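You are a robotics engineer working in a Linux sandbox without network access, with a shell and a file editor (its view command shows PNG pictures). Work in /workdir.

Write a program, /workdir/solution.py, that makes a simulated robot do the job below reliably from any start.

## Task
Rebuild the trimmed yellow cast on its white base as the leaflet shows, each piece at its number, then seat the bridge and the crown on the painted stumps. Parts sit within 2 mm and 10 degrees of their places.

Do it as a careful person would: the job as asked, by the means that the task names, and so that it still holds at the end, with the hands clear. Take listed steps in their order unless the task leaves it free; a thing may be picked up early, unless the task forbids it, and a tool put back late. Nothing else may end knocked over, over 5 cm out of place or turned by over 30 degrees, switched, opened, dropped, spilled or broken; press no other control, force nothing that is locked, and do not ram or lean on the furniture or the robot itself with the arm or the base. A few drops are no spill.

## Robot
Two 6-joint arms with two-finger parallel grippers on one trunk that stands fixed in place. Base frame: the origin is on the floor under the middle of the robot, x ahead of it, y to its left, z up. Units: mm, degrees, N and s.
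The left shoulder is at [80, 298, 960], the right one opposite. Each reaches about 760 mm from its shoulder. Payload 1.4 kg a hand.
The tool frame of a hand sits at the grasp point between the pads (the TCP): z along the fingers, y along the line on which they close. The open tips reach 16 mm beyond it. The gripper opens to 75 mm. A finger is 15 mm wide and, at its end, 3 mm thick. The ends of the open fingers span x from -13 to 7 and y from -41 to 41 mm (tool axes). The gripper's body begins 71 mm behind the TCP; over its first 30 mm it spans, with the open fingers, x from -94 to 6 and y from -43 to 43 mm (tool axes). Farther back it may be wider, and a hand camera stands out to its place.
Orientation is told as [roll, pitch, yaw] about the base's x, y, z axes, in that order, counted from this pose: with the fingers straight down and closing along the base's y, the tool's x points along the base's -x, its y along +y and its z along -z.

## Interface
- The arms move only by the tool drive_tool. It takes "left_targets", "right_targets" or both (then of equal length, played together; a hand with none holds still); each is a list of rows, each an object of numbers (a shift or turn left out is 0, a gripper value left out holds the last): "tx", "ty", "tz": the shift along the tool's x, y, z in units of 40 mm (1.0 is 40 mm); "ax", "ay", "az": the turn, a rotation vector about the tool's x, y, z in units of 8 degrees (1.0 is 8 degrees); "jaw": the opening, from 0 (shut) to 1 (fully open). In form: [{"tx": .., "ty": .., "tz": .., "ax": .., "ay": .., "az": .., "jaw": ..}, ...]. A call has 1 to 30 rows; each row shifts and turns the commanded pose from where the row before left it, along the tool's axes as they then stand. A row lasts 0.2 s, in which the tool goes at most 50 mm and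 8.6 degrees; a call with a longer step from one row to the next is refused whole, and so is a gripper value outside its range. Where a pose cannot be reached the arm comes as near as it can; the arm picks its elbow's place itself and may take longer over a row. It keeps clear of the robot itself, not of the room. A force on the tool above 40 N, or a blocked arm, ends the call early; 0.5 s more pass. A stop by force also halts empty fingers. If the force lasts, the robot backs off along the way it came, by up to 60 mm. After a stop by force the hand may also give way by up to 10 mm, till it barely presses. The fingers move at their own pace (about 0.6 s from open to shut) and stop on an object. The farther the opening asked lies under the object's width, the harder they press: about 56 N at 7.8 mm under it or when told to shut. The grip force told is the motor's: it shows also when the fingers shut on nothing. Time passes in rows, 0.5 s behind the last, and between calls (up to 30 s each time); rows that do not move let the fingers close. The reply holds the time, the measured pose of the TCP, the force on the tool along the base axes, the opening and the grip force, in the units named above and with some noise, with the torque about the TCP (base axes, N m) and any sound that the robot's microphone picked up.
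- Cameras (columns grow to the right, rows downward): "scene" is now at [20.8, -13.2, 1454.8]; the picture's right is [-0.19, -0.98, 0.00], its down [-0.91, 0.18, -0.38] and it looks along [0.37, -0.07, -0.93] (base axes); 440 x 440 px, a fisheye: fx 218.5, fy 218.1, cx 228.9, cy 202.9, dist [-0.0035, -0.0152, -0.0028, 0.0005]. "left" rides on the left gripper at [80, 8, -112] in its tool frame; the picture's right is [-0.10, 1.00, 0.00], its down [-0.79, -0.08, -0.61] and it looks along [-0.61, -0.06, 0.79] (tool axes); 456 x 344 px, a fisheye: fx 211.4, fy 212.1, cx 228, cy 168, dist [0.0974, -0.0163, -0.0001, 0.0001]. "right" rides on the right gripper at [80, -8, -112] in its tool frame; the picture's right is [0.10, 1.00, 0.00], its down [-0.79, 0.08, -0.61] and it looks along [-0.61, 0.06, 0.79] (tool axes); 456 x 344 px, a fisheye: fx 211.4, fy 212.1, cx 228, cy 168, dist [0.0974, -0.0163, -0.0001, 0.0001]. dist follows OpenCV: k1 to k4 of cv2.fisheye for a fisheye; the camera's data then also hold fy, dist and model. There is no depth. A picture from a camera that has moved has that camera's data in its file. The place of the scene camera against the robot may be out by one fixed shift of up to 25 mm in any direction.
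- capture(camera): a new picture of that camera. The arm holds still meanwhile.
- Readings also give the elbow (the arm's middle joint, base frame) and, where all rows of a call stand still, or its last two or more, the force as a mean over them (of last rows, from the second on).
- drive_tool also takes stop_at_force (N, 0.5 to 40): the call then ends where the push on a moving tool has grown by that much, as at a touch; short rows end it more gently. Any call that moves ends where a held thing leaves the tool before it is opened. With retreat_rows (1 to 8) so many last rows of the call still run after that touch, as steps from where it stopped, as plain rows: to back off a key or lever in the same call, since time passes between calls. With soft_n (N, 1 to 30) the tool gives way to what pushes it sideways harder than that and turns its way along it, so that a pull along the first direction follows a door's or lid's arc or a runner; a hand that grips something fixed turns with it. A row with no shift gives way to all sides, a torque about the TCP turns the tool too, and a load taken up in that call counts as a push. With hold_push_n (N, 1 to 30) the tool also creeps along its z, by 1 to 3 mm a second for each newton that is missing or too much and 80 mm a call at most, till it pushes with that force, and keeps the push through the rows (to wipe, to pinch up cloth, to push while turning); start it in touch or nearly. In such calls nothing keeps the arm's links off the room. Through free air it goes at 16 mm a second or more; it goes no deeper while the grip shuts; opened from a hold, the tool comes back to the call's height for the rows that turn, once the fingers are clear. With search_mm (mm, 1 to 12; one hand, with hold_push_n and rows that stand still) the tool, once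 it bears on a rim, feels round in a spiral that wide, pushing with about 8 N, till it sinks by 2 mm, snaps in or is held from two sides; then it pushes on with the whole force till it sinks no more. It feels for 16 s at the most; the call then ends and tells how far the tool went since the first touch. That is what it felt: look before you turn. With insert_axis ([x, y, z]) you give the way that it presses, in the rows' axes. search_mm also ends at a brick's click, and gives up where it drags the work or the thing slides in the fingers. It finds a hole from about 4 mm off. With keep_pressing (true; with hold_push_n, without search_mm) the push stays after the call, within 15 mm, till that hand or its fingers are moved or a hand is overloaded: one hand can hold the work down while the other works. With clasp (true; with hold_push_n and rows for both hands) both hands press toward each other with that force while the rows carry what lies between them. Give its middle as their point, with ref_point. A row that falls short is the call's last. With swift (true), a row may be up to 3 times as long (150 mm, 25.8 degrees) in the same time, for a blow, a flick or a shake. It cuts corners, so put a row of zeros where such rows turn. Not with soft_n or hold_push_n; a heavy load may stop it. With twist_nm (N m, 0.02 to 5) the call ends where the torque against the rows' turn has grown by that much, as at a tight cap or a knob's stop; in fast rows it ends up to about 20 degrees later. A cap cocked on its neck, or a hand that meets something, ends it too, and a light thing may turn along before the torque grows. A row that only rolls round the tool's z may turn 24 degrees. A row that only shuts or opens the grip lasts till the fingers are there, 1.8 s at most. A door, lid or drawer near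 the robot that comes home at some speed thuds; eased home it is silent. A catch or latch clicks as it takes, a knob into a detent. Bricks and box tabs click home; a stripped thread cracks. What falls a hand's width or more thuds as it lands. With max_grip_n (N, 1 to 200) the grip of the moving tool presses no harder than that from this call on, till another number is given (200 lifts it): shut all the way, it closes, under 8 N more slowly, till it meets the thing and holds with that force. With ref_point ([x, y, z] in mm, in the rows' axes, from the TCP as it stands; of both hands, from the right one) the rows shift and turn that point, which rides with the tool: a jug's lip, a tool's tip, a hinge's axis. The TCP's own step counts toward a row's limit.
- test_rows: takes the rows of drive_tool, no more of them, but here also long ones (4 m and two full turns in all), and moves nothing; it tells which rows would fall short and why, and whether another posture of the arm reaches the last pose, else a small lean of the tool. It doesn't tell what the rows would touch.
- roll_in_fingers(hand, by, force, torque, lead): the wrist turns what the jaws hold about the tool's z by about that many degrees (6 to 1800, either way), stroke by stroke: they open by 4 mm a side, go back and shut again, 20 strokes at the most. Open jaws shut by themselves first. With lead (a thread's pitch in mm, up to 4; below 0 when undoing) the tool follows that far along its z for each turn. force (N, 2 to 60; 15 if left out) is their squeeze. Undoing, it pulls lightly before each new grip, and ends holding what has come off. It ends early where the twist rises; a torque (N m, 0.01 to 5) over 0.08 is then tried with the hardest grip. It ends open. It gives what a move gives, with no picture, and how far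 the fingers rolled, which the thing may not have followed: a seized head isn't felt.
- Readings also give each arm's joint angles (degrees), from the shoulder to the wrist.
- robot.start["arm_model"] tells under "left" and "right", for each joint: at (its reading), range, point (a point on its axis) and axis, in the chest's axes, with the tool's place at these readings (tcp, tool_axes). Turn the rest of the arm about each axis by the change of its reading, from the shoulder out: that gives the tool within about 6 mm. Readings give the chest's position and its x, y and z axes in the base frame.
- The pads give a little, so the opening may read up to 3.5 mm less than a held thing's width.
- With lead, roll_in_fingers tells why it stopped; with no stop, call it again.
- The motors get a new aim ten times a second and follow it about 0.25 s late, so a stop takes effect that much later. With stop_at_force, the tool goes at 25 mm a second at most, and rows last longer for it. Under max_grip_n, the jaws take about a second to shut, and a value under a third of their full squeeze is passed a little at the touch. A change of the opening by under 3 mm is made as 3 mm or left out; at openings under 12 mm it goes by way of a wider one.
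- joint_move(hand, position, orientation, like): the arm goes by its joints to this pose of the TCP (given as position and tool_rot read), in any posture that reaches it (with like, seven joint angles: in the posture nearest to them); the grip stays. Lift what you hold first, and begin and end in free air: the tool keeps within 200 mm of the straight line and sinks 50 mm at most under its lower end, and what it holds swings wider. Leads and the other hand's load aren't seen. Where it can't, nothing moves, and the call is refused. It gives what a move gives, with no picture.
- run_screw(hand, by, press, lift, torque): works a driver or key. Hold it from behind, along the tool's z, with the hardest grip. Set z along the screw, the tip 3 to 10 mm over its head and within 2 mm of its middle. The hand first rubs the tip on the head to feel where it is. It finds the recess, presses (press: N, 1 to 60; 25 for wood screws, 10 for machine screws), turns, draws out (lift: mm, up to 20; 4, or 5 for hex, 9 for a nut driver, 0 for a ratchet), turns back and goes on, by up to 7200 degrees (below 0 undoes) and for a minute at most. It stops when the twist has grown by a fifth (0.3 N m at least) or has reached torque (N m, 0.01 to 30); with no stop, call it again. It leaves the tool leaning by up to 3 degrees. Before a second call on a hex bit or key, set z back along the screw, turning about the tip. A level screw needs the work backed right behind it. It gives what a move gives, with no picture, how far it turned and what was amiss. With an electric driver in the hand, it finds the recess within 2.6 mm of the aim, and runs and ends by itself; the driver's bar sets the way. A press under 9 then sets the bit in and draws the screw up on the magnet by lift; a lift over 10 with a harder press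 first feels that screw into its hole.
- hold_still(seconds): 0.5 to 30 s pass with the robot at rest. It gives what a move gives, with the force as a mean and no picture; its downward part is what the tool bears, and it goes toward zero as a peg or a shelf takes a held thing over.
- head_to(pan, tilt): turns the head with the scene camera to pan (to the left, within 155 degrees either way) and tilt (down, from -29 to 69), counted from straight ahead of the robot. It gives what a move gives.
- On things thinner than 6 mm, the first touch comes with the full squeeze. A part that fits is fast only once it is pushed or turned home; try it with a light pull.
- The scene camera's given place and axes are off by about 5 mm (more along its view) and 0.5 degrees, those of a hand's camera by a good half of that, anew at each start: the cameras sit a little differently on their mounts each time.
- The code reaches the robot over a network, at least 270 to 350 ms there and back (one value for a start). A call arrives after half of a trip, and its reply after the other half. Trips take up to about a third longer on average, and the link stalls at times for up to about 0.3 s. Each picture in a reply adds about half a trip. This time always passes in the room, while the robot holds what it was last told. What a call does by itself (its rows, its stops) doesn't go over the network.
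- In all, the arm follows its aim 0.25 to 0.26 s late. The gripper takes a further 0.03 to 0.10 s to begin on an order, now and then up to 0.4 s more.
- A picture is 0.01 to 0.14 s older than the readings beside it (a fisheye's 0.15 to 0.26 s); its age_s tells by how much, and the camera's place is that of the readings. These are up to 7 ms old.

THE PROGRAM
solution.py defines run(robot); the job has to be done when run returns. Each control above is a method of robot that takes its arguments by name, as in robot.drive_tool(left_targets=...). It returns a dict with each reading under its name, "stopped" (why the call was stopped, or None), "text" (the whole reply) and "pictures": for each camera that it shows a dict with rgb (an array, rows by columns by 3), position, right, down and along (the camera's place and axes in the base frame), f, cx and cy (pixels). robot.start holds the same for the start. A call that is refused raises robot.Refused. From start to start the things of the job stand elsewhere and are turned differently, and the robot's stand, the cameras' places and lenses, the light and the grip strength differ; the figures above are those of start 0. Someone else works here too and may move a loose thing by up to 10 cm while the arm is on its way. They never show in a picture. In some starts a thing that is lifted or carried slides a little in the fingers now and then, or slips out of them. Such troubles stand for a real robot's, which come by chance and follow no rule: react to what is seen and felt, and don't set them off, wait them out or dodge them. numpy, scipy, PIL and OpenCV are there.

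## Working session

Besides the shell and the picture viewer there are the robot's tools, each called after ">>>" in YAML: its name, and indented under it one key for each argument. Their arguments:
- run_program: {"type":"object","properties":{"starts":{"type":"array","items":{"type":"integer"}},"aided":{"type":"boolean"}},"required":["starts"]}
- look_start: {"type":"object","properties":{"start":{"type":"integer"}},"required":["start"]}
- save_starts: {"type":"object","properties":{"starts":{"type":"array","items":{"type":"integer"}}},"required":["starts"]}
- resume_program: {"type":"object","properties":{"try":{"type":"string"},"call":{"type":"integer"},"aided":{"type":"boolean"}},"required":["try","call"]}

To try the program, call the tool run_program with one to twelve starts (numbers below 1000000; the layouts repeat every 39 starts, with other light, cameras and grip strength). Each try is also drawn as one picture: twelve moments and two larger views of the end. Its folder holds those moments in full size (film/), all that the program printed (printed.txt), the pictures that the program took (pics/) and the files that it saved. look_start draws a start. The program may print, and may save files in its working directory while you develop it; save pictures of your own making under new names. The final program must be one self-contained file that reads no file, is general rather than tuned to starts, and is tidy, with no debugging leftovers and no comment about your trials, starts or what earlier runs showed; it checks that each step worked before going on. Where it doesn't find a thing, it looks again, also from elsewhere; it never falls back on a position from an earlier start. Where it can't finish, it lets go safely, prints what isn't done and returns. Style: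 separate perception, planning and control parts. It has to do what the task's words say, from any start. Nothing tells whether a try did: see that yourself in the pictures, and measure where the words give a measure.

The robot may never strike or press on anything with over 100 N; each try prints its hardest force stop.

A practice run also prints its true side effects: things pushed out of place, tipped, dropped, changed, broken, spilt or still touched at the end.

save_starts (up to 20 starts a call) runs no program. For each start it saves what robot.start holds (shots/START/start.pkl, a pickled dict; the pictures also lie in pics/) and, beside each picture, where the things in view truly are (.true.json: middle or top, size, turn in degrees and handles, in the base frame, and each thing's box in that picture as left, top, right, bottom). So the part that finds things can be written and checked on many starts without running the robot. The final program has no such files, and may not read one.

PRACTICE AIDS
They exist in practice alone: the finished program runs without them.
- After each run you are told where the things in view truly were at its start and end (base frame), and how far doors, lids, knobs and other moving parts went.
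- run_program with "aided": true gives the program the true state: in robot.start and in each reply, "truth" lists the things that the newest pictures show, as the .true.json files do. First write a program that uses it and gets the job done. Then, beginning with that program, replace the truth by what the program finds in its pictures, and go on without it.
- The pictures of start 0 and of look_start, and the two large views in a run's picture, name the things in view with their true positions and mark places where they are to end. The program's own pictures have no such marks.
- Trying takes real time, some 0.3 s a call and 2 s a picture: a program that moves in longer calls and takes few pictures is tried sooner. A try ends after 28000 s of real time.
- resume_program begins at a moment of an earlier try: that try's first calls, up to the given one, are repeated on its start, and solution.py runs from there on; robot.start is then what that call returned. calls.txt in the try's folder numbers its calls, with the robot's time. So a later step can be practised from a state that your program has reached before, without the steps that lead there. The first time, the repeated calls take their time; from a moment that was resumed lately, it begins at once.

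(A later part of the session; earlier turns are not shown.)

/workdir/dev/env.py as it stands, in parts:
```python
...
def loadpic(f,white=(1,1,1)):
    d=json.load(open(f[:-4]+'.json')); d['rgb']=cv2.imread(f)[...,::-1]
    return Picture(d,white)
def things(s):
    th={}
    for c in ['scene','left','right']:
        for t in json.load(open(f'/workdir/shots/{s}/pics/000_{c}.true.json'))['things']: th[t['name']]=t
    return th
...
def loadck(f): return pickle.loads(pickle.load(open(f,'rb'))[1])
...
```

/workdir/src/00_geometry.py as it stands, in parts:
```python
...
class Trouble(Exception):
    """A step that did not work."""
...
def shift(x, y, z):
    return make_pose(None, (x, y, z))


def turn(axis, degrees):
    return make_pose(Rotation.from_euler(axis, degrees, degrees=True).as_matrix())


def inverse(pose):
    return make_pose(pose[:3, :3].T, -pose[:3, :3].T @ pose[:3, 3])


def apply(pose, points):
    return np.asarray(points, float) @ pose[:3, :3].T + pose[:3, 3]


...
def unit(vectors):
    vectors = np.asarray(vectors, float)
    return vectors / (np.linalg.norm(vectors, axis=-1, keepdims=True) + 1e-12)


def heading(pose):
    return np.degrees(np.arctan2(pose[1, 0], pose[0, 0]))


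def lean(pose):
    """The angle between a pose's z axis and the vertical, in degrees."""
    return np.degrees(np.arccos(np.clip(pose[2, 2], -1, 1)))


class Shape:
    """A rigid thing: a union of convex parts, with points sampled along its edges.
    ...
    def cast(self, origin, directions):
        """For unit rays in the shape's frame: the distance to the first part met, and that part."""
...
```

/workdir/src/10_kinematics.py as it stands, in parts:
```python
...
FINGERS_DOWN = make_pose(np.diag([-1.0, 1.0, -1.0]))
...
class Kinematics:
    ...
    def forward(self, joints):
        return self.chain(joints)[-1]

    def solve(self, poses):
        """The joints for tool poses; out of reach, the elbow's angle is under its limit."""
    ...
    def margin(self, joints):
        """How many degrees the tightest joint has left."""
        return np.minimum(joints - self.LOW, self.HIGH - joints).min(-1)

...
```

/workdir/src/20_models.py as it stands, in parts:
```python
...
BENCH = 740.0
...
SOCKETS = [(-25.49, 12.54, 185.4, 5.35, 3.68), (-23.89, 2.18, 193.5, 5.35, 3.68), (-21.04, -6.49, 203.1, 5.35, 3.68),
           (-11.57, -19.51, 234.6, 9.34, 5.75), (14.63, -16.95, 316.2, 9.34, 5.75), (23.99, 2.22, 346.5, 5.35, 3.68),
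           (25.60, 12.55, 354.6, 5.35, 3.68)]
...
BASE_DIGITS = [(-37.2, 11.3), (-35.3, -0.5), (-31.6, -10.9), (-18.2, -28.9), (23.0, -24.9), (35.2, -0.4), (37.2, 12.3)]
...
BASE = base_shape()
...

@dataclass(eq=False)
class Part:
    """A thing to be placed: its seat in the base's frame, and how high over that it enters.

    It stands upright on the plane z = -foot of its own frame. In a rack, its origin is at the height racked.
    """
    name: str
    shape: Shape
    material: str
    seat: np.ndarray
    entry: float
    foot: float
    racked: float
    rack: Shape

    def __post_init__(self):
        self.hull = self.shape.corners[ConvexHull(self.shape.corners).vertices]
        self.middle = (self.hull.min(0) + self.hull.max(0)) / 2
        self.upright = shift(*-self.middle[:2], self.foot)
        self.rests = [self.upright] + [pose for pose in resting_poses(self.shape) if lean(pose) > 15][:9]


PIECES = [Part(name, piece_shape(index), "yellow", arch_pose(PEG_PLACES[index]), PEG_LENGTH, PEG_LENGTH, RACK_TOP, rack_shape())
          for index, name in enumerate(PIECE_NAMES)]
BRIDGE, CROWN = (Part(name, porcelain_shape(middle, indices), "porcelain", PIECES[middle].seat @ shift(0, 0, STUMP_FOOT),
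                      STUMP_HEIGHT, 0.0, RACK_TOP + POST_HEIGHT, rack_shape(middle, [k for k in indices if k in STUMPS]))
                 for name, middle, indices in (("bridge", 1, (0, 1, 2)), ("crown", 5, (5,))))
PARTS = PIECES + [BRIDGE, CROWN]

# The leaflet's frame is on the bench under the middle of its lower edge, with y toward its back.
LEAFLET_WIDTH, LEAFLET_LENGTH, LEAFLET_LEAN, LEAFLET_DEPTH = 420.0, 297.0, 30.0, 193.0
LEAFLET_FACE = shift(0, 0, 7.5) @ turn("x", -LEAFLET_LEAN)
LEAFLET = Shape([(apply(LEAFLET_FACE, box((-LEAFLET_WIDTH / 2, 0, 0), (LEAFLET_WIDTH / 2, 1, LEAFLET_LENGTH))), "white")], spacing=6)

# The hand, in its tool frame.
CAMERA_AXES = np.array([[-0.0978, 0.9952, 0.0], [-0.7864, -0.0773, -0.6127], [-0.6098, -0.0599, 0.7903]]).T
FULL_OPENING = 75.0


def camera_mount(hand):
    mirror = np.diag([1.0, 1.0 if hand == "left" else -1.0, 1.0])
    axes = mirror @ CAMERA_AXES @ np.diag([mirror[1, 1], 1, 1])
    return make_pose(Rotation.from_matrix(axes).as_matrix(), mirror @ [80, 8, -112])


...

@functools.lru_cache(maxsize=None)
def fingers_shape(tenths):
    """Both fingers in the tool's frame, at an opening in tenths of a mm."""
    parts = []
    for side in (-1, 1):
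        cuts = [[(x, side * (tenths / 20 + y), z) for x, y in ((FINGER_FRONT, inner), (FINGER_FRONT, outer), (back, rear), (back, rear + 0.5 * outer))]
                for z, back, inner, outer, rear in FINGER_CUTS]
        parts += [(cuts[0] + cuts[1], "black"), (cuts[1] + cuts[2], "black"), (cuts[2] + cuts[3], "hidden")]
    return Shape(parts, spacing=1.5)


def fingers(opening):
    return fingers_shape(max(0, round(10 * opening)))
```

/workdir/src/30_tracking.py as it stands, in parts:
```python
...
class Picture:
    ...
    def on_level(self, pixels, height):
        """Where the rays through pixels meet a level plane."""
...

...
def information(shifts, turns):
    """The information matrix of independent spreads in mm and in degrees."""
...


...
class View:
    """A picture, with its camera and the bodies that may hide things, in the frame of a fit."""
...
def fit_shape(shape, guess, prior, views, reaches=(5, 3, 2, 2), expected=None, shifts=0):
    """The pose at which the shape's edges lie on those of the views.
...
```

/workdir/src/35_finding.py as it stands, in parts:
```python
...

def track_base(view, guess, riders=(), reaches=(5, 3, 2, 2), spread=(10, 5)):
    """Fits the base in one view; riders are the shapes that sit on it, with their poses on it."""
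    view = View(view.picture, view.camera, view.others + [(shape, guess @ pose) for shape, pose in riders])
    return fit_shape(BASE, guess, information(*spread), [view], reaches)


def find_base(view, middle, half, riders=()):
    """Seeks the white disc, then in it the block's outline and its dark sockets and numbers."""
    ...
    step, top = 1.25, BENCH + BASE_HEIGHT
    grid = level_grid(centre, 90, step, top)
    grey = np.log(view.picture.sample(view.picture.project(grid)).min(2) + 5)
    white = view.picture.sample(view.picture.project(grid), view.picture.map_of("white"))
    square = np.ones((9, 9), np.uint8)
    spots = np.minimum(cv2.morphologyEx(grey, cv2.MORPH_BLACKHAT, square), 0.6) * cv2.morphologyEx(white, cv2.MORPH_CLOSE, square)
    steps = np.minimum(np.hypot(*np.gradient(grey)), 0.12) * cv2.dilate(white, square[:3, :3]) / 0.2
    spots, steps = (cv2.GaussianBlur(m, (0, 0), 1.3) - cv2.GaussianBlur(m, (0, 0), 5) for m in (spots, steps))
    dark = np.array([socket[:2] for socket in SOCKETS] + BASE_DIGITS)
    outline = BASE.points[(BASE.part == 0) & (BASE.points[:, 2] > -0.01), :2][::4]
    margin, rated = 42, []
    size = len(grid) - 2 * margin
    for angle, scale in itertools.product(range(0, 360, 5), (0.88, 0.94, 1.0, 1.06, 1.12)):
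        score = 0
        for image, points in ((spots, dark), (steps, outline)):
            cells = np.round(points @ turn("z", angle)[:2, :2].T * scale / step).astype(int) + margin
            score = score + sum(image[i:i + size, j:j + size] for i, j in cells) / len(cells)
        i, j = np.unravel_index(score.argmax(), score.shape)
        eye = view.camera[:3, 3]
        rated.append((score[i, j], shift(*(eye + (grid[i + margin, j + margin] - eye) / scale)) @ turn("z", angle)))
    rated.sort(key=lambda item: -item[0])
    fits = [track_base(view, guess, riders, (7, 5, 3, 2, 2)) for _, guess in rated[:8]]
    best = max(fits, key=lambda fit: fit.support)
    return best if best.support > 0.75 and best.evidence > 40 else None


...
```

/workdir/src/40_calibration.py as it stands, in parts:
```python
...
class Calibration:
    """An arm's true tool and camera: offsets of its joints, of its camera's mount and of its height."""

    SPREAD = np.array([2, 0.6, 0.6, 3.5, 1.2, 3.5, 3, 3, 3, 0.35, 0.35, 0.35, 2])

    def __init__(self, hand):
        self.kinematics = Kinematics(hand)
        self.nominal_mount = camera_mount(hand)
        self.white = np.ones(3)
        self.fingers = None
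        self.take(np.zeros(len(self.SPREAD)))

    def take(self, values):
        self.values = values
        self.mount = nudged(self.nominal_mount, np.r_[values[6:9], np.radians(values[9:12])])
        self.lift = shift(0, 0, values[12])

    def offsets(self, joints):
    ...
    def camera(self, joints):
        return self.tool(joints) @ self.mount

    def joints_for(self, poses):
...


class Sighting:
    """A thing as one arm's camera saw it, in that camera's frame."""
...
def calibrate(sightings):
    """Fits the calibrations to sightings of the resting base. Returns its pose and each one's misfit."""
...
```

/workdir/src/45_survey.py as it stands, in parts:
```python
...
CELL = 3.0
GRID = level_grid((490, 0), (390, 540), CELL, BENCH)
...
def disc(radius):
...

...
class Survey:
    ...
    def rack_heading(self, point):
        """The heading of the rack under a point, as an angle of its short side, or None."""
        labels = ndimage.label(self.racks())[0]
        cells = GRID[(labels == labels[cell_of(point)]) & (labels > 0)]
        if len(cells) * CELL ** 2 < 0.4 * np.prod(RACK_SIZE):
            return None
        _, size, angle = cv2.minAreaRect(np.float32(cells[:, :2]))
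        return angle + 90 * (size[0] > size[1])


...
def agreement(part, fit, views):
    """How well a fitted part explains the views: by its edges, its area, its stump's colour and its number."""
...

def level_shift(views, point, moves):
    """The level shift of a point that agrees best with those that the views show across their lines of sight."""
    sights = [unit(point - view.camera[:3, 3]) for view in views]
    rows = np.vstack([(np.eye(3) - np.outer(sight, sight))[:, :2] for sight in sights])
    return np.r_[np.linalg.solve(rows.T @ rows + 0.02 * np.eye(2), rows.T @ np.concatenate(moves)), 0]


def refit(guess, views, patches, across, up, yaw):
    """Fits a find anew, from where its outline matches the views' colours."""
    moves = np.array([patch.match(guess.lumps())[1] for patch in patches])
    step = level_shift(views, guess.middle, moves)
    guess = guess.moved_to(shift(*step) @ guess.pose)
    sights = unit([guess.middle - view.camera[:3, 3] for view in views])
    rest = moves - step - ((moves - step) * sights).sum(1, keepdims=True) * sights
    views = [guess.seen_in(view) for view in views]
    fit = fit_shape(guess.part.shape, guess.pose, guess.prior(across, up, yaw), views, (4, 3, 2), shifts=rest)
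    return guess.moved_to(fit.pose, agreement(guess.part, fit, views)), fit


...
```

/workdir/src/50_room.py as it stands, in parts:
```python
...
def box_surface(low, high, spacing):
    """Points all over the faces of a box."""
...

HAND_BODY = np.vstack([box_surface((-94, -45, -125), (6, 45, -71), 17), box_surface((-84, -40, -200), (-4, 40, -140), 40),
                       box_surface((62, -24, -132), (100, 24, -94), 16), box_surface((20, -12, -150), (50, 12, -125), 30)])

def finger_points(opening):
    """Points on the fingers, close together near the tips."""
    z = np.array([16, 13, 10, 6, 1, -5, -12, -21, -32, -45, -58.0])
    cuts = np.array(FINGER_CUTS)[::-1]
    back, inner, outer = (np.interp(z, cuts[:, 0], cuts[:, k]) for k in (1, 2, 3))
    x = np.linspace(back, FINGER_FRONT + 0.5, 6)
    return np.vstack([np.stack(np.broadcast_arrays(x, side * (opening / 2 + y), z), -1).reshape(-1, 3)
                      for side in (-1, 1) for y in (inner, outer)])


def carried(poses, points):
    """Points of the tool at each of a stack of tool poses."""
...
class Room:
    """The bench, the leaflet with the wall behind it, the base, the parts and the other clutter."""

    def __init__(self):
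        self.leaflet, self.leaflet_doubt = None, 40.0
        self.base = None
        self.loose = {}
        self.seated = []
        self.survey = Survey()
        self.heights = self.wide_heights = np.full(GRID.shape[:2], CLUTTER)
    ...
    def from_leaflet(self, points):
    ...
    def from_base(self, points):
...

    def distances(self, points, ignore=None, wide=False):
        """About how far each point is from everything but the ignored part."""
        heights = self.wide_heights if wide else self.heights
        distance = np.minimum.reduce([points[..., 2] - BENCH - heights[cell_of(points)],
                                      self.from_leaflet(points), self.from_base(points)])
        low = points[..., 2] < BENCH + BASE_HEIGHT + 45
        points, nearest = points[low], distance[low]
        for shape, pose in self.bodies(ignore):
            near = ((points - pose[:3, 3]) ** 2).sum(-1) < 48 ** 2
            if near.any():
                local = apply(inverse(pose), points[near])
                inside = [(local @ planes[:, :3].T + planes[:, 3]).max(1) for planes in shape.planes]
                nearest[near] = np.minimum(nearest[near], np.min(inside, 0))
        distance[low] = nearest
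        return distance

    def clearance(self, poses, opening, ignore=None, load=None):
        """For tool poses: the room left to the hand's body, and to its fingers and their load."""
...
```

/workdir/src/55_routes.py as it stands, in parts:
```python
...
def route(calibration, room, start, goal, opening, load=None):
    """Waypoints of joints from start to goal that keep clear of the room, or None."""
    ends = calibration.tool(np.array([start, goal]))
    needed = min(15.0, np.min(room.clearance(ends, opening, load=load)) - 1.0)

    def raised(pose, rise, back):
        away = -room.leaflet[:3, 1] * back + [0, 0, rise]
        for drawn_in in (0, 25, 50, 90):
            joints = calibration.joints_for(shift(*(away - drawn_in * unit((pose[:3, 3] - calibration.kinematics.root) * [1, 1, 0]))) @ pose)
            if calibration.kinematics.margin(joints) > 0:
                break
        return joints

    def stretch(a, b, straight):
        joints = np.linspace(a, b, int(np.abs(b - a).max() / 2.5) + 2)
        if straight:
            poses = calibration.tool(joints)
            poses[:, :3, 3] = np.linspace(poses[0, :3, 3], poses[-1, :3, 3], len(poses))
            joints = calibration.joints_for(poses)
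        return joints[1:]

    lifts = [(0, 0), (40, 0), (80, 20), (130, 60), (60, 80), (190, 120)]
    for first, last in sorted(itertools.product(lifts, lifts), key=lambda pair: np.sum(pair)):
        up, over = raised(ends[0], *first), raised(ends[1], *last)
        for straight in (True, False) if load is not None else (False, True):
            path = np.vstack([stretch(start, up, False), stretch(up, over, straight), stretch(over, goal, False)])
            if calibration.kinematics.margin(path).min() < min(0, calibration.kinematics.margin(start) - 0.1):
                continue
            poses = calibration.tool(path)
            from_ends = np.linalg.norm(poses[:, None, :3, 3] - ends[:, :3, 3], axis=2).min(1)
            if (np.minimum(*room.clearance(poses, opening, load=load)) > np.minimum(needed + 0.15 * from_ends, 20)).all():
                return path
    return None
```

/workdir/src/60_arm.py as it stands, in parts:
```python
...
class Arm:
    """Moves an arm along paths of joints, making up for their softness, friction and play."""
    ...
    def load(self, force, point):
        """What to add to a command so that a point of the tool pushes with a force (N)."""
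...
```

```bash
cd /workdir && python - <<'E'
s=open('src/40_calibration.py').read()
s=s.replace('''offsets of its joints, of its camera's mount and of its height."""

    SPREAD = np.array([2, 0.6, 0.6, 3.5, 1.2, 3.5, 3, 3, 3, 0.35, 0.35, 0.35, 2])
''','''offsets of its joints, of its camera's mount and of its root."""

    SPREAD = np.array([0.8, 0.7, 0.7, 3.5, 1.5, 3.5, 3, 3, 3, 0.4, 0.4, 0.4, 4, 4, 3])
    HOME = np.array([0.0, 20, 90, 70, 90, 0])
''')
s=s.replace('''        self.lift = shift(0, 0, values[12])
''','''        home, off = self.kinematics.forward(np.array([self.HOME, self.HOME + values[:6]]))
        self.lift = shift(*(values[12:] + (home - off)[:3, 3]))
''')
open('src/40_calibration.py','w').write(s)
E
cat > dev/t_cal.py <<'E'
exec(open('/workdir/dev/env.py').read())
for d,s in (('runs/021_start5',5),('runs/021_start7',7)):
    w,=loadck(d+'/ck_survey.pkl'); th=things(s); b=th['white cast base']; S=[]
    for a in w.arms:
        c=a.calibration; prev=a.kinematics.solve(w.PARKED[a.hand])
        for f in sorted(glob.glob(d+'/pics/*_%s.png'%a.hand))[1:9]:
            p=loadpic(f,c.white); q=c.kinematics.solve(p.camera@inverse(c.nominal_mount)); p.joints=q-Arm.PLAY*np.clip((q-prev)/0.6,-1,1); prev=q; p.camera=c.camera(p.joints)
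            v=View(p,p.camera); fit=track_base(v,w.room.base)
            if fit.support>0.75 and fit.evidence>40: S.append(Sighting(c,v,fit))
    for a in w.arms: a.calibration.take(np.zeros(15))
    B,m=calibrate(S); print(B[:2,3]-b['centre'][:2],heading(B)-b['yaw'],m)
    for a in w.arms: print(a.calibration.values,a.calibration.lift[:3,3])
E
python dev/t_cal.py
cat > dev/t_reach.py <<'E'
exec(open('/workdir/dev/env.py').read())
K=[Kinematics(h) for h in ('left','right')]
ang=np.arange(-60,61,5)
for s in range(20):
    b=things(s)['white cast base']; B=shift(*b['centre'][:2],794)@turn('z',b['yaw']); row=''
    for p in PARTS:
        out=[]
        for a in ang:
            for flip in (0,180):
                T=B@p.seat@shift(0,0,4+12)@turn('z',flip)@turn('y',a)@FINGERS_DOWN@shift(0,0,-16)
                for k in K:
                    q=k.solve(T)
                    if k.margin(q)>4 and q[2]>30: out.append((abs(a),a))
        row+=' %4s'%(min(out)[1] if out else '-')
    print(s,row)
E
python dev/t_reach.py
```

```text
[ 3.74 -0.2 ] -0.346611967429709 [ 4.3   2.27  4.78 11.63  5.49  6.49  3.66  5.61  3.5   2.45  5.01  8.34  3.47 13.14  3.4 ]
[-0.19 -0.77  0.66  1.01 -0.22  1.66  0.39  1.97 -0.96 -0.39  0.2   0.17  0.61  0.17 -1.74] [ 7.64  1.06 -4.12]
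[ 0.07 -0.58  0.39 -4.36  1.3  -2.51 -3.49 -2.4   4.02 -0.35  0.01 -0.64 -0.61 -0.18 -1.65] [-17.42   5.13  -0.76]
[ 1.27 -0.66] -0.3093613931606569 [ 2.58  9.64  4.53 15.9   6.21  4.59  9.99  5.25  5.03  3.87  6.49 11.1   3.32 10.95 22.79  5.  ]
[-0.02 -0.04 -1.08 -3.12  0.12  1.36 -0.48 -3.18 -1.78 -0.04  0.42 -0.15 -0.44  1.21  0.8 ] [-18.63   1.79  -1.58]
[-0.2  -0.43  0.26  1.07 -1.94  2.4   1.77 -3.06  3.42 -0.28  0.04 -0.35  0.44 -1.21 -0.44] [ 5.93 -7.58 -2.7 ]
0     0    0    0    0    0    0    0    0    0
1    -5   -5  -10    0  -10   -5    0   -5   -5
2     0    0    0    0    0    0    0    0    0
3   -20    5    0    0  -15  -20  -25   10  -20
4     0    0    0    0    0    0    0    0    0
5     0    0    0    0    0    0    0    0    0
6     0    0    0    0    0    0    0    0    0
7   -25   10  -25   10  -25  -25  -25   15  -25
8   -20  -20  -15  -10    0    0    0  -20    0
9     0    0    0   -5    0   -5   -5    0   -5
10     0    0   -5   -5   -5    0    0    0   -5
11   -15  -15    0    0  -15  -25  -25  -15  -25
12   -10   -5   -5    0   -5  -10  -15  -10  -10
13     0    0    0    0   -5   -5    0    0   -5
14     0    0   -5  -10  -20  -20  -20    0  -20
15     0    0    0    0    0    0    0    0    0
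16     0    0    0    0    0    0    0    0    0
17     0    0    0    0    0    0    0    0    0
18     0    0    0    0    0    0    0    0    0
19     0    0    0    0    0    0    0    0    0
```

```bash
cd /workdir && python - <<'E'
exec(open('dev/env.py').read())
import os
w,=loadck('runs/021_start5/ck_survey.pkl')
fs=sorted(glob.glob('runs/021_start5/pics/*.png'))[-3:]
for f in fs:
    h=f.split('_')[-1][:-4]; p=loadpic(f); k=Kinematics(h); T=p.camera@inverse(camera_mount(h)); print(f,k.solve(T),T[:3,3],p.camera[:3,3])
a=cv2.imread('runs/021_start5/film/11_769s.png'); print(a.shape)
b=cv2.imread(fs[-1]); 
a=cv2.resize(a,None,fx=344/a.shape[0]*1.4,fy=344/a.shape[0]*1.4); b=cv2.resize(b,None,fx=a.shape[0]/344,fy=a.shape[0]/344)
cv2.imwrite('dev/a.png',np.hstack([a,b[:a.shape[0]]]))
L=pickle.load(open('runs/021_start5/log.pkl','rb')); print([(e['call'],e['point'].round(),e['count']) for e in L if e['kind']=='examine'][-3:])
E
```

```text
runs/021_start5/pics/235_right.png [ 47.06  19.67 138.06 -16.8   82.67  -3.88] [301.41 -13.79 791.15] [ 232.7 -128.1  826.1]
runs/021_start5/pics/237_right.png [ 53.    18.7  139.83 -17.45  82.5   -4.03] [265.55   3.78 790.26] [ 209.6 -117.2  825.5]
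runs/021_start5/pics/239_right.png [ 54.37  19.02 136.7  -10.29  90.18   8.34] [266.12  -2.34 788.37] [ 187.3 -105.4  835. ]
(400, 640, 3)
[(193, array([286., -45., 766.]), 0), (195, array([256., -30., 766.]), 0), (197, array([239., -19., 746.]), 1)]
```

View /workdir/dev/a.png

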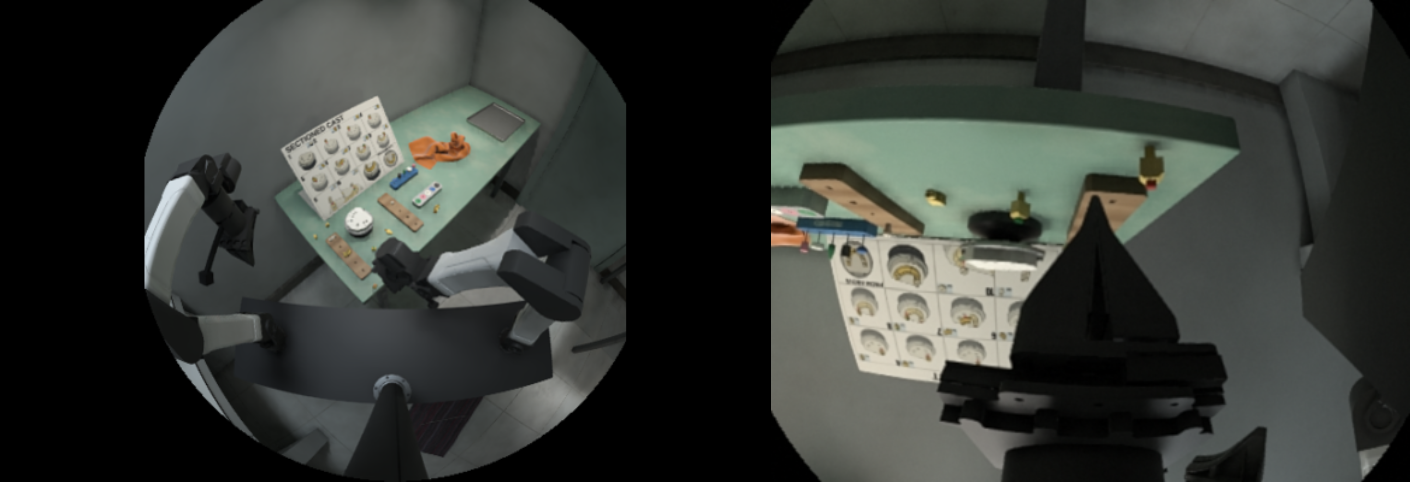

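```bash
cd /workdir && python - <<'E'
exec(open('dev/env.py').read())
p=loadpic('shots/5/pics/000_scene.png')
for z in (880,900,920):
    print(z,p.on_level(np.array([[90,228],[230,234],[370,235],[86,290],[370,310],[226,305]]),z).round()[:,:2].tolist())
d=pickle.load(open('shots/5/start.pkl','rb')); print(d['arm_model']['left']['point'])
E
cat dev/xlib.py
```

```text
880 [[145.0, 442.0], [153.0, 3.0], [149.0, -435.0], [-50.0, 428.0], [-86.0, -420.0], [-36.0, 8.0]]
900 [[141.0, 427.0], [149.0, 3.0], [144.0, -420.0], [-47.0, 413.0], [-82.0, -406.0], [-34.0, 7.0]]
920 [[137.0, 412.0], [144.0, 3.0], [140.0, -405.0], [-45.0, 398.0], [-79.0, -391.0], [-32.0, 7.0]]
[[60.0, 300.0, -40.9], [79.8, 302.7, 0.0], [79.8, 302.7, 0.0], [122.1, 308.5, 260.5], [372.0, 342.8, 259.1], [411.7, 348.3, 185.4], [372.8, 342.7, 149.8]]
def truth_pose(w,th,part):
    b=th['white cast base']; W=w.room.base@inverse(shift(*b['centre'][:2],794)@turn('z',b['yaw'])); t=th[part.name]; c=part.shape.corners
    return W@shift(*t['centre'])@turn('z',t['yaw'])@shift(*-(c.min(0)+c.max(0))/2)
def grip_pose(gx,gz,tilt,flip):
    G=turn('z',flip)@turn('y',-tilt)@FINGERS_DOWN
    tips=apply(G,[(-5.5,0,16),(6.5,0,16)]); low=tips[tips[:,2].argmin()] if abs(tilt)>5 else tips.mean(0)
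    return shift(gx-tips.mean(0)[0]*.5-low[0]*.5,0,gz-low[2])@G
def fmt(c): return c*[1,1,1,57.3,57.3,57.3]
def rec(a,tag=''):
    r=a.reply; h=a.hand; note(kind='state',tag=tag,hand=h,joints=a.joints,cmd=a.kinematics.solve(a.command),F=r[h+'_contact_force'],Tq=r[h+'_ft_torque'],text=r['text'],tool=a.tool)
def shot(a,**k):
    j=a.joints.copy(); p=a.look(); note(kind='pic',hand=a.hand,camera=p.camera,joints=p.joints,tool=a.tool,opening=a.opening,rgb=np.uint8(p.rgb),dj=a.joints-j,**k); return p
def tru(name):
    t=[t for t in PROXY.last.get('truth',[]) if t['name']==name]
    return (t[0]['centre'],t[0]['yaw'],t[0]['tilt']) if t else None
def locate(w,a,part,guess,n=2):
    tgt=apply(guess,[0,0,8]); J,C=viewpoints(a.calibration,w.room,tgt,(110,),(8,14),a.jaw*75,12); d=unit(C-tgt); views=[]; used=[]
    for k in range(n):
        cost=np.abs(d[:,2]-.7)*3+np.abs(J[:,4]-90)/100+sum(3*np.maximum(d@u-.5,0) for u in used); i=cost.argmin(); used.append(d[i])
        w.travel(a,J[i]); p=shot(a,part=part.name,what='locate'); views.append(View(p,p.camera,[],information(1.0,.3)))
        f=fit_shape(part.shape,guess,information(5,(.3,.3,4)),views,(10,7,5,3,2) if k==0 else (6,4,3,2)); guess=f.pose; LOG[-1]['pose']=f.poses[-1]
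    print('located',round(f.support,2),f.pose[:3,3],round(heading(f.pose),1)); return f.pose
def pick(w,a,part,P,G,force=25,opening=26):
    a.jaw=opening/75; pre=shift(0,0,30)@P@G; w.travel(a,a.calibration.joints_for(pre))
    for h in (30,12,0):
        a.slide(shift(0,0,h)@P@G,8)
        for it in range(4):
            p=shot(a,part=part.name,what='approach'); T=a.tool; v=View(p,p.camera,[(fingers(a.opening),T)])
            sight=unit(P[:3,3]-p.camera[:3,3]); pr=information(2.5,(.4,.4,2)); pr[:3,:3]+=np.outer([0,0,1],[0,0,1])*4
            f=fit_shape(part.shape,P,pr,[v],(6,4,3,2)); P=f.pose; LOG[-1]['pose']=P
            e=change_between(T@shift(0,0,12),shift(0,0,h)@P@G@shift(0,0,12)); print(' h',h,round(f.support,2),fmt(e))
            if h>0 or np.abs(e[:3]).max()<1.0: break
            a.nudge(fmt(e),(0,0,12),np.diag([1,1,1,.5,.5,.5]))
    held=inverse(T)@P
    a.set_fingers(0,max_grip_n=force); a.set_fingers(0); print('grip',a.opening,a.reply[a.hand+'_grip_force'])
    p=shot(a,part=part.name,what='closed'); held[1,3]=(inverse(G))[1,3]
    a.slide(shift(0,0,30)@a.tool,6); rec(a,'lifted')
    p=shot(a,part=part.name,what='held')
    f=fit_shape(part.shape,held,information((1,.3,1),(1,2,1)),[View(p,a.calibration.mount,[(fingers(a.opening),np.eye(4))])],(4,3,2)); LOG[-1]['pose']=a.tool@f.pose
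    print('held',round(f.support,2),fmt(change_between(inverse(G),f.pose)),a.opening,tru(part.name)); return f.pose
def relative(w,a,part,held,riders=()):
    p=shot(a,part=part.name,what='above'); T=a.tool; fg=fingers(a.opening)
    fb=track_base(View(p,p.camera,[(fg,T),(part.shape,T@held)]),w.room.base,riders,(6,4,2,2),(3,1))
    fh=fit_shape(part.shape,held,information(.5,1),[View(p,a.calibration.mount,[(fg,np.eye(4))]+[(s,inverse(T)@fb.pose@q) for s,q in riders])],(3,2))
    LOG[-1].update(base=fb.pose,pose=T@fh.pose)
    rel=inverse(fb.pose@part.seat)@T@fh.pose
    return fb,fh,rel
def options(w,part,P):
    out=[]
    for a in w.arms:
        for flip in(0,180):
            for tilt in range(-20,51,10):
                G=grip_pose(0,4,tilt,flip); S=w.room.base@part.seat
                m=a.kinematics.margin(a.calibration.joints_for(np.array([P@G,shift(0,0,30)@P@G,S@G,shift(0,0,35)@S@G]))).min()
                if m>3: out.append((a.hand,flip,tilt,round(m)))
    return out
```

```bash
cd /workdir && python - <<'E'
s=open('src/45_survey.py').read()
s=s.replace('''        """The heading of the rack under a point, as an angle of its short side, or None."""''','''        """The heading of the rack under a point, whose y runs along it toward that point, or None."""''')
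s=s.replace('''        _, size, angle = cv2.minAreaRect(np.float32(cells[:, :2]))
        return angle + 90 * (size[0] > size[1])
''','''        middle, size, angle = cv2.minAreaRect(np.float32(cells[:, :2]))
        angle += 90 * (size[0] > size[1])
        return angle + 180 * (turn("z", angle)[:2, 1] @ (point[:2] - middle) < 0)
''')
a=s.index('@dataclass\nclass Find'); b=s.index('def level_shift')
s=s[:a]+'''@dataclass
class Find:
    """A part as it was found, in a rack or not, with the height of the surface that bears it, if one does."""
    part: Part
    pose: np.ndarray
    racked: bool = False
    floor: float = BENCH
    score: float = 0.0

    @property
    def middle(self):
        return apply(self.pose, self.part.middle)

    def lumps(self):
        """The convex lumps of it that can show."""
        return [apply(self.pose, points) for points in self.part.shape.parts if not self.racked or points[:, 2].min() > -1]

    def seen_in(self, view):
        """That view, with the rack as one more body that hides things."""
        return View(view.picture, view.camera, view.others + [(self.part.rack, self.pose)] * self.racked, view.steadiness)

    def prior(self, across, up, yaw):
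        if self.floor is None:
            return information(across, yaw)
        tilt = 1.2 if lean(self.pose) < 1 else 3.0 if self.part.material == "yellow" else 8.0
        return information((across, across, up), (tilt, tilt, yaw))

    def moved_to(self, pose, score=0.0):
        """The find at a fitted pose, put back on what bears it."""
        if self.racked or (self.floor is not None and lean(self.pose) < 1):
            pose = shift(*pose[:2, 3], self.pose[2, 3]) @ turn("z", heading(pose))
        elif self.floor is not None:
            pose = shift(0, 0, self.floor - apply(pose, self.part.hull)[:, 2].min()) @ pose
        return Find(self.part, pose, self.racked, self.floor, score)

    def raised(self, rise):
        return Find(self.part, shift(0, 0, rise) @ self.pose, self.racked, self.floor + rise, self.score)


'''+s[b:]
s=s.replace('''    return guess.moved_to(fit.pose, agreement(guess.part, fit, views)), fit
''','''    discord = np.mean([np.sum((pose - fit.pose)[:3, 3] ** 2) for pose in fit.poses])
    return guess.moved_to(fit.pose, agreement(guess.part, fit, views) - 0.003 * discord), fit
''')
open('src/45_survey.py','w').write(s)

s=open('src/20_models.py').read()
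s=s.replace('''# The leaflet's frame''','''

@functools.lru_cache(maxsize=None)
def cast_shape(seated):
    """The base with those parts in their seats."""
    lumps = list(zip(BASE.parts, BASE.materials))
    for part in seated:
        lumps += [(apply(part.seat, points), material) for points, material in zip(part.shape.parts, part.shape.materials)]
    return Shape(lumps, [mark for mark, piece in zip(BASE.marks, PIECES) if piece not in seated], spacing=1.3)


# The leaflet's frame''').replace('PARTS = PIECES + [BRIDGE, CROWN]\n\n\n\n','PARTS = PIECES + [BRIDGE, CROWN]\n\n\n')
open('src/20_models.py','w').write(s)

s=open('src/35_finding.py').read()
s=s.replace('''def track_base(view, guess, riders=(), reaches=(5, 3, 2, 2), spread=(10, 5)):
    """Fits the base in one view; riders are the shapes that sit on it, with their poses on it."""
    view = View(view.picture, view.camera, view.others + [(shape, guess @ pose) for shape, pose in riders])
    return fit_shape(BASE, guess, information(*spread), [view], reaches)


def find_base(view, middle, half, riders=()):''','''def track_base(view, guess, seated=(), reaches=(5, 3, 2, 2), spread=(10, 5)):
    """Fits the base, with the parts that are seated on it, in one view."""
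    return fit_shape(cast_shape(tuple(seated)), guess, information(*spread), [view], reaches)


def find_base(view, middle, half, seated=()):''')
s=s.replace("track_base(view, guess, riders, (7, 5, 3, 2, 2))","track_base(view, guess, seated, (7, 5, 3, 2, 2))")
s=s.replace("dark = np.array([socket[:2] for socket in SOCKETS] + BASE_DIGITS)","dark = np.array([socket[:2] for socket, piece in zip(SOCKETS, PIECES) if piece not in seated] + BASE_DIGITS)")
open('src/35_finding.py','w').write(s)

s=open('src/50_room.py').read()
s=s.replace("box_surface((-84, -40, -200), (-4, 40, -140), 40)","box_surface((-84, -40, -270), (-4, 40, -140), 45)")
s=s.replace('''    def distances(self, points''','''    @staticmethod
    def from_trunk(points):
        return np.maximum(points[..., 0] - 150, points[..., 2] - 915)

    def distances(self, points''')
s=s.replace("self.from_leaflet(points), self.from_base(points)])","self.from_leaflet(points), self.from_base(points), self.from_trunk(points)])")
s=s.replace('''"""The bench, the leaflet with the wall behind it, the base, the parts and the other clutter."""''','''"""The bench, the leaflet with the wall behind it, the base, the parts, the other clutter and the robot's trunk."""''')
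open('src/50_room.py','w').write(s)

s=open('src/55_routes.py').read()
s=s.replace('''            from_ends = np.linalg.norm(poses[:, None, :3, 3] - ends[:, :3, 3], axis=2).min(1)
            if (np.minimum(*room.clearance(poses, opening, load=load)) > np.minimum(needed + 0.15 * from_ends, 20)).all():
                return path
''','''            from_ends = np.linalg.norm(poses[:, None, :3, 3] - ends[:, :3, 3], axis=2)
            aside = np.linalg.norm(poses[:, None, :2, 3] - ends[:, :2, 3], axis=2)
            if (lowest(poses) < np.minimum((lowest(ends) - 2 + 0.3 * aside).min(1), BENCH + 44)).any():
                continue
            if (np.minimum(*room.clearance(poses, opening, load=load)) > np.minimum(needed + 0.15 * from_ends, 20).min(1)).all():
                return path
''')
s=s.replace('''    needed = min(15.0, np.min(room.clearance(ends, opening, load=load)) - 1.0)
''','''    needed = np.minimum(15.0, np.minimum(*room.clearance(ends, opening, load=load)) - 1.5)

    def lowest(poses):
        return carried(poses, finger_points(opening) if load is None else load)[..., 2].min(-1)
''')
s=s.replace("lifts = [(0, 0), (40, 0), (80, 20), (130, 60), (60, 80), (190, 120)]","lifts = [(0, 0), (22, 0), (45, 0), (80, 20), (130, 60), (60, 80), (190, 120)]")
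open('src/55_routes.py','w').write(s)
E
cat > src/57_grips.py <<'E'


# ======================================================================================
# Planning: how to grip a part, and where to put it down for another grip.
# ======================================================================================

PICK_PLAY, RELEASE_PLAY = 14.0, 9.0
# The corners of a finger's inner face, and the point between the pads that a grip is steered by.
PAD_CORNERS = np.array([(6.5, 0, 16), (-5.5, 0, 16), (-32, 0, -11.7), (-64, 0, -38), (6.5, 0, -38)])
PAD_MIDDLE = np.array([0.0, 0.0, 12.0])


@dataclass
class Grips:
    """Ways to hold a part: the tool's poses in the part's frame, the widths held, and how poor each grip is."""
    poses: np.ndarray
    widths: np.ndarray
    costs: np.ndarray

    def __getitem__(self, index):
        return Grips(self.poses[index], self.widths[index], self.costs[index])


def grips_across(part, frame):
    """The grips that close along the y axis of a frame on the part, rated by how the pads bear."""
    step, half, far = 0.5, 90, 1e5
    x, z = np.meshgrid(*[np.arange(-half, half + 1) * step] * 2, indexing="ij")
    faces = []
    for side in (1, -1):
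        eye = apply(frame, (0, side * far, 0))
        distance, _ = part.shape.cast(eye, unit(apply(frame, np.c_[x.ravel(), 0 * x.ravel(), z.ravel()]) - eye))
        faces.append(np.maximum(far - distance, -99).reshape(x.shape).astype(np.float32))
    pad = np.array([(u, v) for v in np.arange(15.5, -6, -1.0) for u in np.arange(5.5, v - 22, -1.0)])
    places = np.stack(np.meshgrid(*[np.arange(-12, 12.1, 1.5)] * 2, indexing="ij"), -1)
    found = []
    for angle, flip in itertools.product(np.arange(-180, 180, 7.5), (0, 180)):
        axes = turn("y", angle) @ turn("z", flip) @ FINGERS_DOWN
        points = places[:, :, None] + (pad - PAD_MIDDLE[::2]) @ axes[:3:2, :3:2].T
        cells = np.round(points / step).astype(int) + half
        heights = np.array([face[cells[..., 0], cells[..., 1]] for face in faces])
        tops = heights.max(-1)
        bearing = np.clip(1 - (tops[..., None] - heights) / 0.9, 0, 1) * (heights > -99)
        area = bearing.sum(-1) + 1e-6
        centres = bearing @ pad / area[..., None]
        spread = np.sqrt(np.maximum(bearing @ (pad ** 2).sum(1) / area - (centres ** 2).sum(-1), 0)).max(0)
        skew = np.linalg.norm(centres[0] - centres[1], axis=-1) / (0.4 * spread + 0.5)
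        quality = (area.prod(0) ** 0.25 * spread) ** 0.5 * np.exp(-0.5 * skew ** 2)
        quality = (quality + ndimage.minimum_filter(quality, footprint=disc(1))) / 2
        for i, j in np.argwhere(quality > 1.5):
            if (i + j) % 2 == 0:
                middle = shift(places[i, j, 0], (tops[0, i, j] - tops[1, i, j]) / 2, places[i, j, 1])
                found.append((frame @ middle @ axes @ shift(*-PAD_MIDDLE), tops[:, i, j].sum(), quality[i, j]))
    return found


@functools.lru_cache(maxsize=None)
def grips_of(part):
    """The fair grips of a part: across the arch, and along it or over its height."""
    body = shift(0, 0, 5)
    long = np.ptp(part.hull[:, 0]) > 20
    turns = [turn("z", yaw) for yaw in ((-16, -8, 0, 8, 16) if long else (0, 90))] + [turn("x", 90)] * long
    poses, widths, quality = map(np.array, zip(*(grip for axes in turns for grip in grips_across(part, body @ axes))))
    off_middle = np.linalg.norm(carried(poses, PAD_MIDDLE[None])[:, 0] - body[:3, 3], axis=1)
    grips = Grips(poses, widths, 2.5 * np.log(quality.max() / quality) + 0.04 * off_middle)
    classes = np.unique(poses[:, :3, :3].round(2).reshape(-1, 9), axis=0, return_inverse=True)[1].ravel()
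    order = np.lexsort((grips.costs, classes))
    rank = np.arange(len(order)) - np.searchsorted(classes[order], classes[order])
    return grips[order[(rank < 24) & (grips.costs[order] < 2.2)]]


def hover_rise(tools, part, pose):
    """How far over its grips of a lying or standing part the open hand is clear of it."""
    return apply(pose, part.hull)[:, 2].max() + 15 - carried(tools, PAD_CORNERS)[..., 2].min(-1)


def lifted(tools, rise):
    tools = np.array(tools)
    tools[..., 2, 3] += rise
    return tools


class Planner:
    """Finds the grip that takes a part to its seat, if need be by way of the bench and further grips.

    Costs come as arrays with a row for each arm and a column for each grip.
    """

    STAGE_COST, SEAT_HOVER = 3.0, 33.0

    def __init__(self, part, room, calibrations, shunned=()):
        self.part, self.room, self.calibrations, self.grips = part, room, calibrations, grips_of(part)
        self.own = np.tile(self.grips.costs, (len(calibrations), 1))
        for arm, grip in shunned:
            self.own[arm] += 0.8 * (np.einsum("nij,ij->n", self.grips.poses[:, :3, :3], grip[:3, :3]) > 2.9)
        self.finish = self.seat_costs(self.grips)
        self.stages, self.table, self.checked = [], np.zeros((0,) + self.own.shape), []

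    def reach_costs(self, tools, rises):
        """The strain on the arms at tool poses and at some heights over them."""
        costs = np.zeros((len(self.calibrations),) + tools.shape[:-2])
        for cost, calibration in zip(costs, self.calibrations):
            for rise in rises:
                joints = calibration.joints_for(lifted(tools, rise))
                margin = calibration.kinematics.margin(joints)
                strain = 0.06 * np.maximum(11 - margin, 0) + 0.02 * np.maximum(45 - joints[..., 2], 0) + np.abs(joints[..., 4] - 90) / 150
                cost[...] = np.maximum(cost, np.where(margin > 3, strain, np.inf))
        return costs

    def crowding(self, costs, tools, openings, least, wanted):
        """Adds the cost of the room that the hand lacks to those of the costs that are finite."""
        live = np.flatnonzero(np.isfinite(costs).any(0))
        for opening in np.unique(np.round(openings[live] * 2)):
            some = live[np.round(openings[live] * 2) == opening]
            body, tips = self.room.clearance(tools[some], opening / 2, self.part)
            costs[:, some] += np.where((body > 7) & (tips > least), 0.04 * np.maximum(16 - body, 0) + 0.3 * np.maximum(wanted - tips, 0), np.inf)

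    def seat_costs(self, grips):
        part, seat = self.part, self.room.base @ self.part.seat
        tools, hover = seat @ grips.poses, self.SEAT_HOVER + part.foot - part.seat[2, 3]
        sight = unit(carried(grips.poses, self.calibrations[0].mount[None, :3, 3] * [1, 0, 1])[:, 0])
        slant, tilt = np.degrees(np.arccos([sight[:, 2], -grips.poses[:, 2, 2]]))
        costs = self.reach_costs(tools, (0, hover)) + 0.012 * tilt + 0.05 * np.maximum(np.abs(slant - 36) - 18, 0)
        costs[:, (tilt > 55) | (slant > 76) | (carried(tools, PAD_CORNERS)[..., 2].min(-1) < self.room.base[2, 3] + 2.2)] = np.inf
        short = 0.3 * part.entry
        self.crowding(costs, lifted(tools, short), grips.widths, -0.6, 1.5)
        self.crowding(costs, lifted(tools, short), grips.widths + RELEASE_PLAY, 0.5, 1.5)
        self.crowding(costs, lifted(tools, hover), grips.widths, 3, 0)
        return costs

    def rest_costs(self, grips, pose, floor, thorough=True):
        """The costs of gripping the part, or letting it go, where it rests at a pose."""
        tools = pose @ grips.poses
        costs = np.full((len(self.calibrations), len(tools)), np.inf)
        tips = carried(tools, PAD_CORNERS)[..., 2].min(-1) - floor - np.abs(tools[:, 2, 1]) * (grips.widths + PICK_PLAY + 6) / 2
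        fair = (tips > 0.4) & (tools[:, 2, 2] < -0.55) & (np.abs(tools[:, 2, 1]) < 0.5)
        fair[fair] = carried(tools[fair], HAND_CORNERS)[..., 2].min(-1) > BENCH + 7
        rise = hover_rise(tools[fair], self.part, pose)
        costs[:, fair] = self.reach_costs(tools[fair], (0, rise) if thorough else (rise,)) + 0.6 * (1 + tools[fair, 2, 2])
        if thorough:
            self.crowding(costs, lifted(tools, np.maximum(4 - tips, 0)), grips.widths + PICK_PLAY, 0.5, 3)
            self.crowding(costs, lifted(tools, 30), grips.widths + PICK_PLAY, 3, 0)
        return costs

    def add_stages(self, rests, near):
        """Adds the poses of those rests on clear spots of the bench to the places for a change of grip."""
        room_left = ndimage.distance_transform_edt(self.room.open_bench) * CELL
        for find in self.room.loose.values():
            if find.part is not self.part:
                room_left = np.minimum(room_left, np.linalg.norm(GRID[..., :2] - find.middle[:2], axis=2) - 15)
        reach = np.min([np.linalg.norm((GRID - c.kinematics.root)[..., :2], axis=2) for c in self.calibrations], 0)
        merit = np.minimum(room_left, 60) - 0.15 * np.maximum(reach - 420, 0) - 0.3 * np.maximum(290 - GRID[..., 0], 0)
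        merit[room_left < 24] = -np.inf
        for _ in range(9):
            cell = np.unravel_index(merit.argmax(), merit.shape)
            if not np.isfinite(merit[cell]):
                break
            spot = GRID[cell]
            merit[np.linalg.norm(GRID - spot, axis=2) < 55] = -np.inf
            way = np.linalg.norm(spot - near) + np.linalg.norm(spot - self.room.base[:3, 3])
            cost = self.STAGE_COST + way / 1000 + 0.01 * max(50 - room_left[cell], 0)
            self.stages += [(shift(*spot) @ turn("z", yaw) @ rest, cost) for rest in rests for yaw in range(0, 360, 20)]
        rows = [np.float32(self.rest_costs(self.grips, pose, BENCH, False)) for pose, _ in self.stages[len(self.table):]]
        self.table = np.array(list(self.table) + rows, np.float32).reshape((-1,) + self.own.shape)
        self.checked += [False] * len(rows)

    def values(self):
        """What is left to pay from each stage on, and from each grip on."""
        fees, value, onward = np.array([cost for _, cost in self.stages]), self.finish, np.zeros(0)
        for _ in range(3 if self.stages else 0):
            onward = fees + (self.table + np.float32(self.own + value)).min((1, 2))
            value = np.minimum(self.finish, (self.table + np.float32(onward)[:, None, None]).min(0))
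        return onward, value

    def solve(self, near, choose):
        """The first step of the cheapest plan; choose gives that step, its cost, and the stage that it leads to."""
        for rests in ([], self.part.rests[:1], self.part.rests[1:6]):
            if rests and len({lean(pose).round() for pose, _ in self.stages}) < 1 + (rests[0] is not self.part.upright):
                self.add_stages(rests, near)
            for _ in range(40):
                onward, value = self.values()
                step, cost, stage = choose(onward, value)
                if not np.isfinite(cost) or stage is None or self.checked[stage]:
                    break
                self.table[stage], self.checked[stage] = self.rest_costs(self.grips, self.stages[stage][0], BENCH), True
            if cost < self.STAGE_COST + 1 or (rests and np.isfinite(cost)):
                return step
        raise Trouble("no grip takes the %s to its seat" % self.part.name)

    def first_grip(self, find):
        """The arm's index and the grip for a part where it was found."""
        floor = self.room.base[2, 3] if find.floor is None else find.floor
        start = self.own + self.rest_costs(self.grips, find.pose, floor)

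        def choose(onward, value):
            arm, grip = np.unravel_index((start + value).argmin(), start.shape)
            staged = value[arm, grip] < self.finish[arm, grip]
            return (arm, self.grips[grip]), (start + value)[arm, grip], (self.table[:, arm, grip] + onward).argmin() if staged else None

        return self.solve(find.middle, choose)

    def destination(self, arm, held, width, near, must_stage=False):
        """Where to put down a part that an arm holds, or None if it can go to its seat."""
        grip = Grips(inverse(held)[None], np.array([width]), np.zeros(1))
        direct = np.inf if must_stage else self.seat_costs(grip)[arm, 0]
        if np.isfinite(direct) and (not self.stages or direct < self.STAGE_COST):
            return None

        def choose(onward, _):
            best = (None, direct, None)
            for stage in np.argsort(onward):
                if onward[stage] >= best[1]:
                    break
                pose = self.stages[stage][0]
                if onward[stage] + self.rest_costs(grip, pose, BENCH, False)[arm, 0] < best[1]:
                    best = min(best, (pose, onward[stage] + self.rest_costs(grip, pose, BENCH)[arm, 0], stage), key=lambda item: item[1])
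            return best

        return self.solve(near, choose)
E
python - <<'E'
s=open('/workdir/src/50_room.py').read()
s=s.replace('''

def finger_points''','''HAND_CORNERS = HAND_BODY[ConvexHull(HAND_BODY).vertices]


def finger_points''',1)
open('/workdir/src/50_room.py','w').write(s)
E
cat > dev/t_g.py <<'E'
exec(open('/workdir/dev/env.py').read())
for p in PARTS:
    t=time.time(); g=grips_of(p); v=np.flatnonzero((g.poses[:,2,2]<-0.999)); v=v[np.argsort(g.costs[v])][:40]
    tip=carried(g.poses,np.array([[0.5,0,16.]]))[:,0]
    print(p.name,len(g.costs),'%.1fs'%(time.time()-t),'axes',[int((np.abs(g.poses[:,k,1])>.8).sum()) for k in range(3)],'rests',len(p.rests))
    print('   ',[(np.round(tip[k],1).tolist(),int(heading(g.poses[k])),round(float(g.widths[k]),1),round(float(g.costs[k]),2)) for k in v if tip[k,2]>(2.2 if p.foot else -1)][:3])
E
python dev/t_g.py
```

```text
Traceback (most recent call last):
  File "/workdir/dev/t_g.py", line 3, in <module>
    t=time.time(); g=grips_of(p); v=np.flatnonzero((g.poses[:,2,2]<-0.999)); v=v[np.argsort(g.costs[v])][:40]
                     ~~~~~~~~^^^
  File "/workdir/src/57_grips.py", line 61, in grips_of
    turns = [turn("z", yaw) for yaw in ((-16, -8, 0, 8, 16) if long else (0, 90))] + [turn("x", 90)] * long
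                                                                                     ~~~~~~~~~~~~~~~~^~~~~~
TypeError: can't multiply sequence by non-int of type 'numpy.bool'
```

```bash
cd /workdir && python - <<'E'
s=open('/workdir/src/57_grips.py').read()
s=s.replace('''    long = np.ptp(part.hull[:, 0]) > 20
    turns = [turn("z", yaw) for yaw in ((-16, -8, 0, 8, 16) if long else (0, 90))] + [turn("x", 90)] * long
''','''    turns = [turn("z", 0), turn("z", 90)]
    if np.ptp(part.hull[:, 0]) > 20:
        turns = [turn("z", yaw) for yaw in (-16, -8, 0, 8, 16)] + [turn("x", 90)]
''')
open('/workdir/src/57_grips.py','w').write(s)
E
python dev/t_g.py
```

```text
red die 4608 1.3s axes [2304, 2304, 0] rests 8
    []
gap piece 4608 1.3s axes [2304, 2304, 0] rests 6
    []
blue die 4608 1.3s axes [2304, 2304, 0] rests 8
    []
short front piece 3705 2.8s axes [0, 2920, 785] rests 8
    []
long front piece 2335 2.6s axes [0, 1416, 919] rests 8
    [([9.8, 2.0, 2.5], -164, 14.4, 0.94), ([8.4, 1.5, 4.0], -164, 14.5, 1.27), ([9.8, 2.0, 5.5], -164, 14.4, 1.46)]
green die 4608 1.2s axes [2304, 2304, 0] rests 8
    []
molar piece 4608 1.1s axes [2304, 2304, 0] rests 6
    [([-0.1, 1.0, 2.5], -90, 9.6, 0.45), ([-0.2, 2.0, 2.5], 89, 9.8, 0.48), ([-0.2, -2.0, 2.5], -90, 9.8, 0.48)]
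bridge 1683 2.8s axes [0, 0, 1683] rests 9
    []
crown 4608 1.1s axes [2304, 2304, 0] rests 10
    [([-0.0, -2.0, -0.5], -90, 9.8, 0.12), ([0.0, 2.0, -0.5], 89, 9.8, 0.12), ([-0.0, -1.0, -0.5], 89, 9.8, 0.14)]
```

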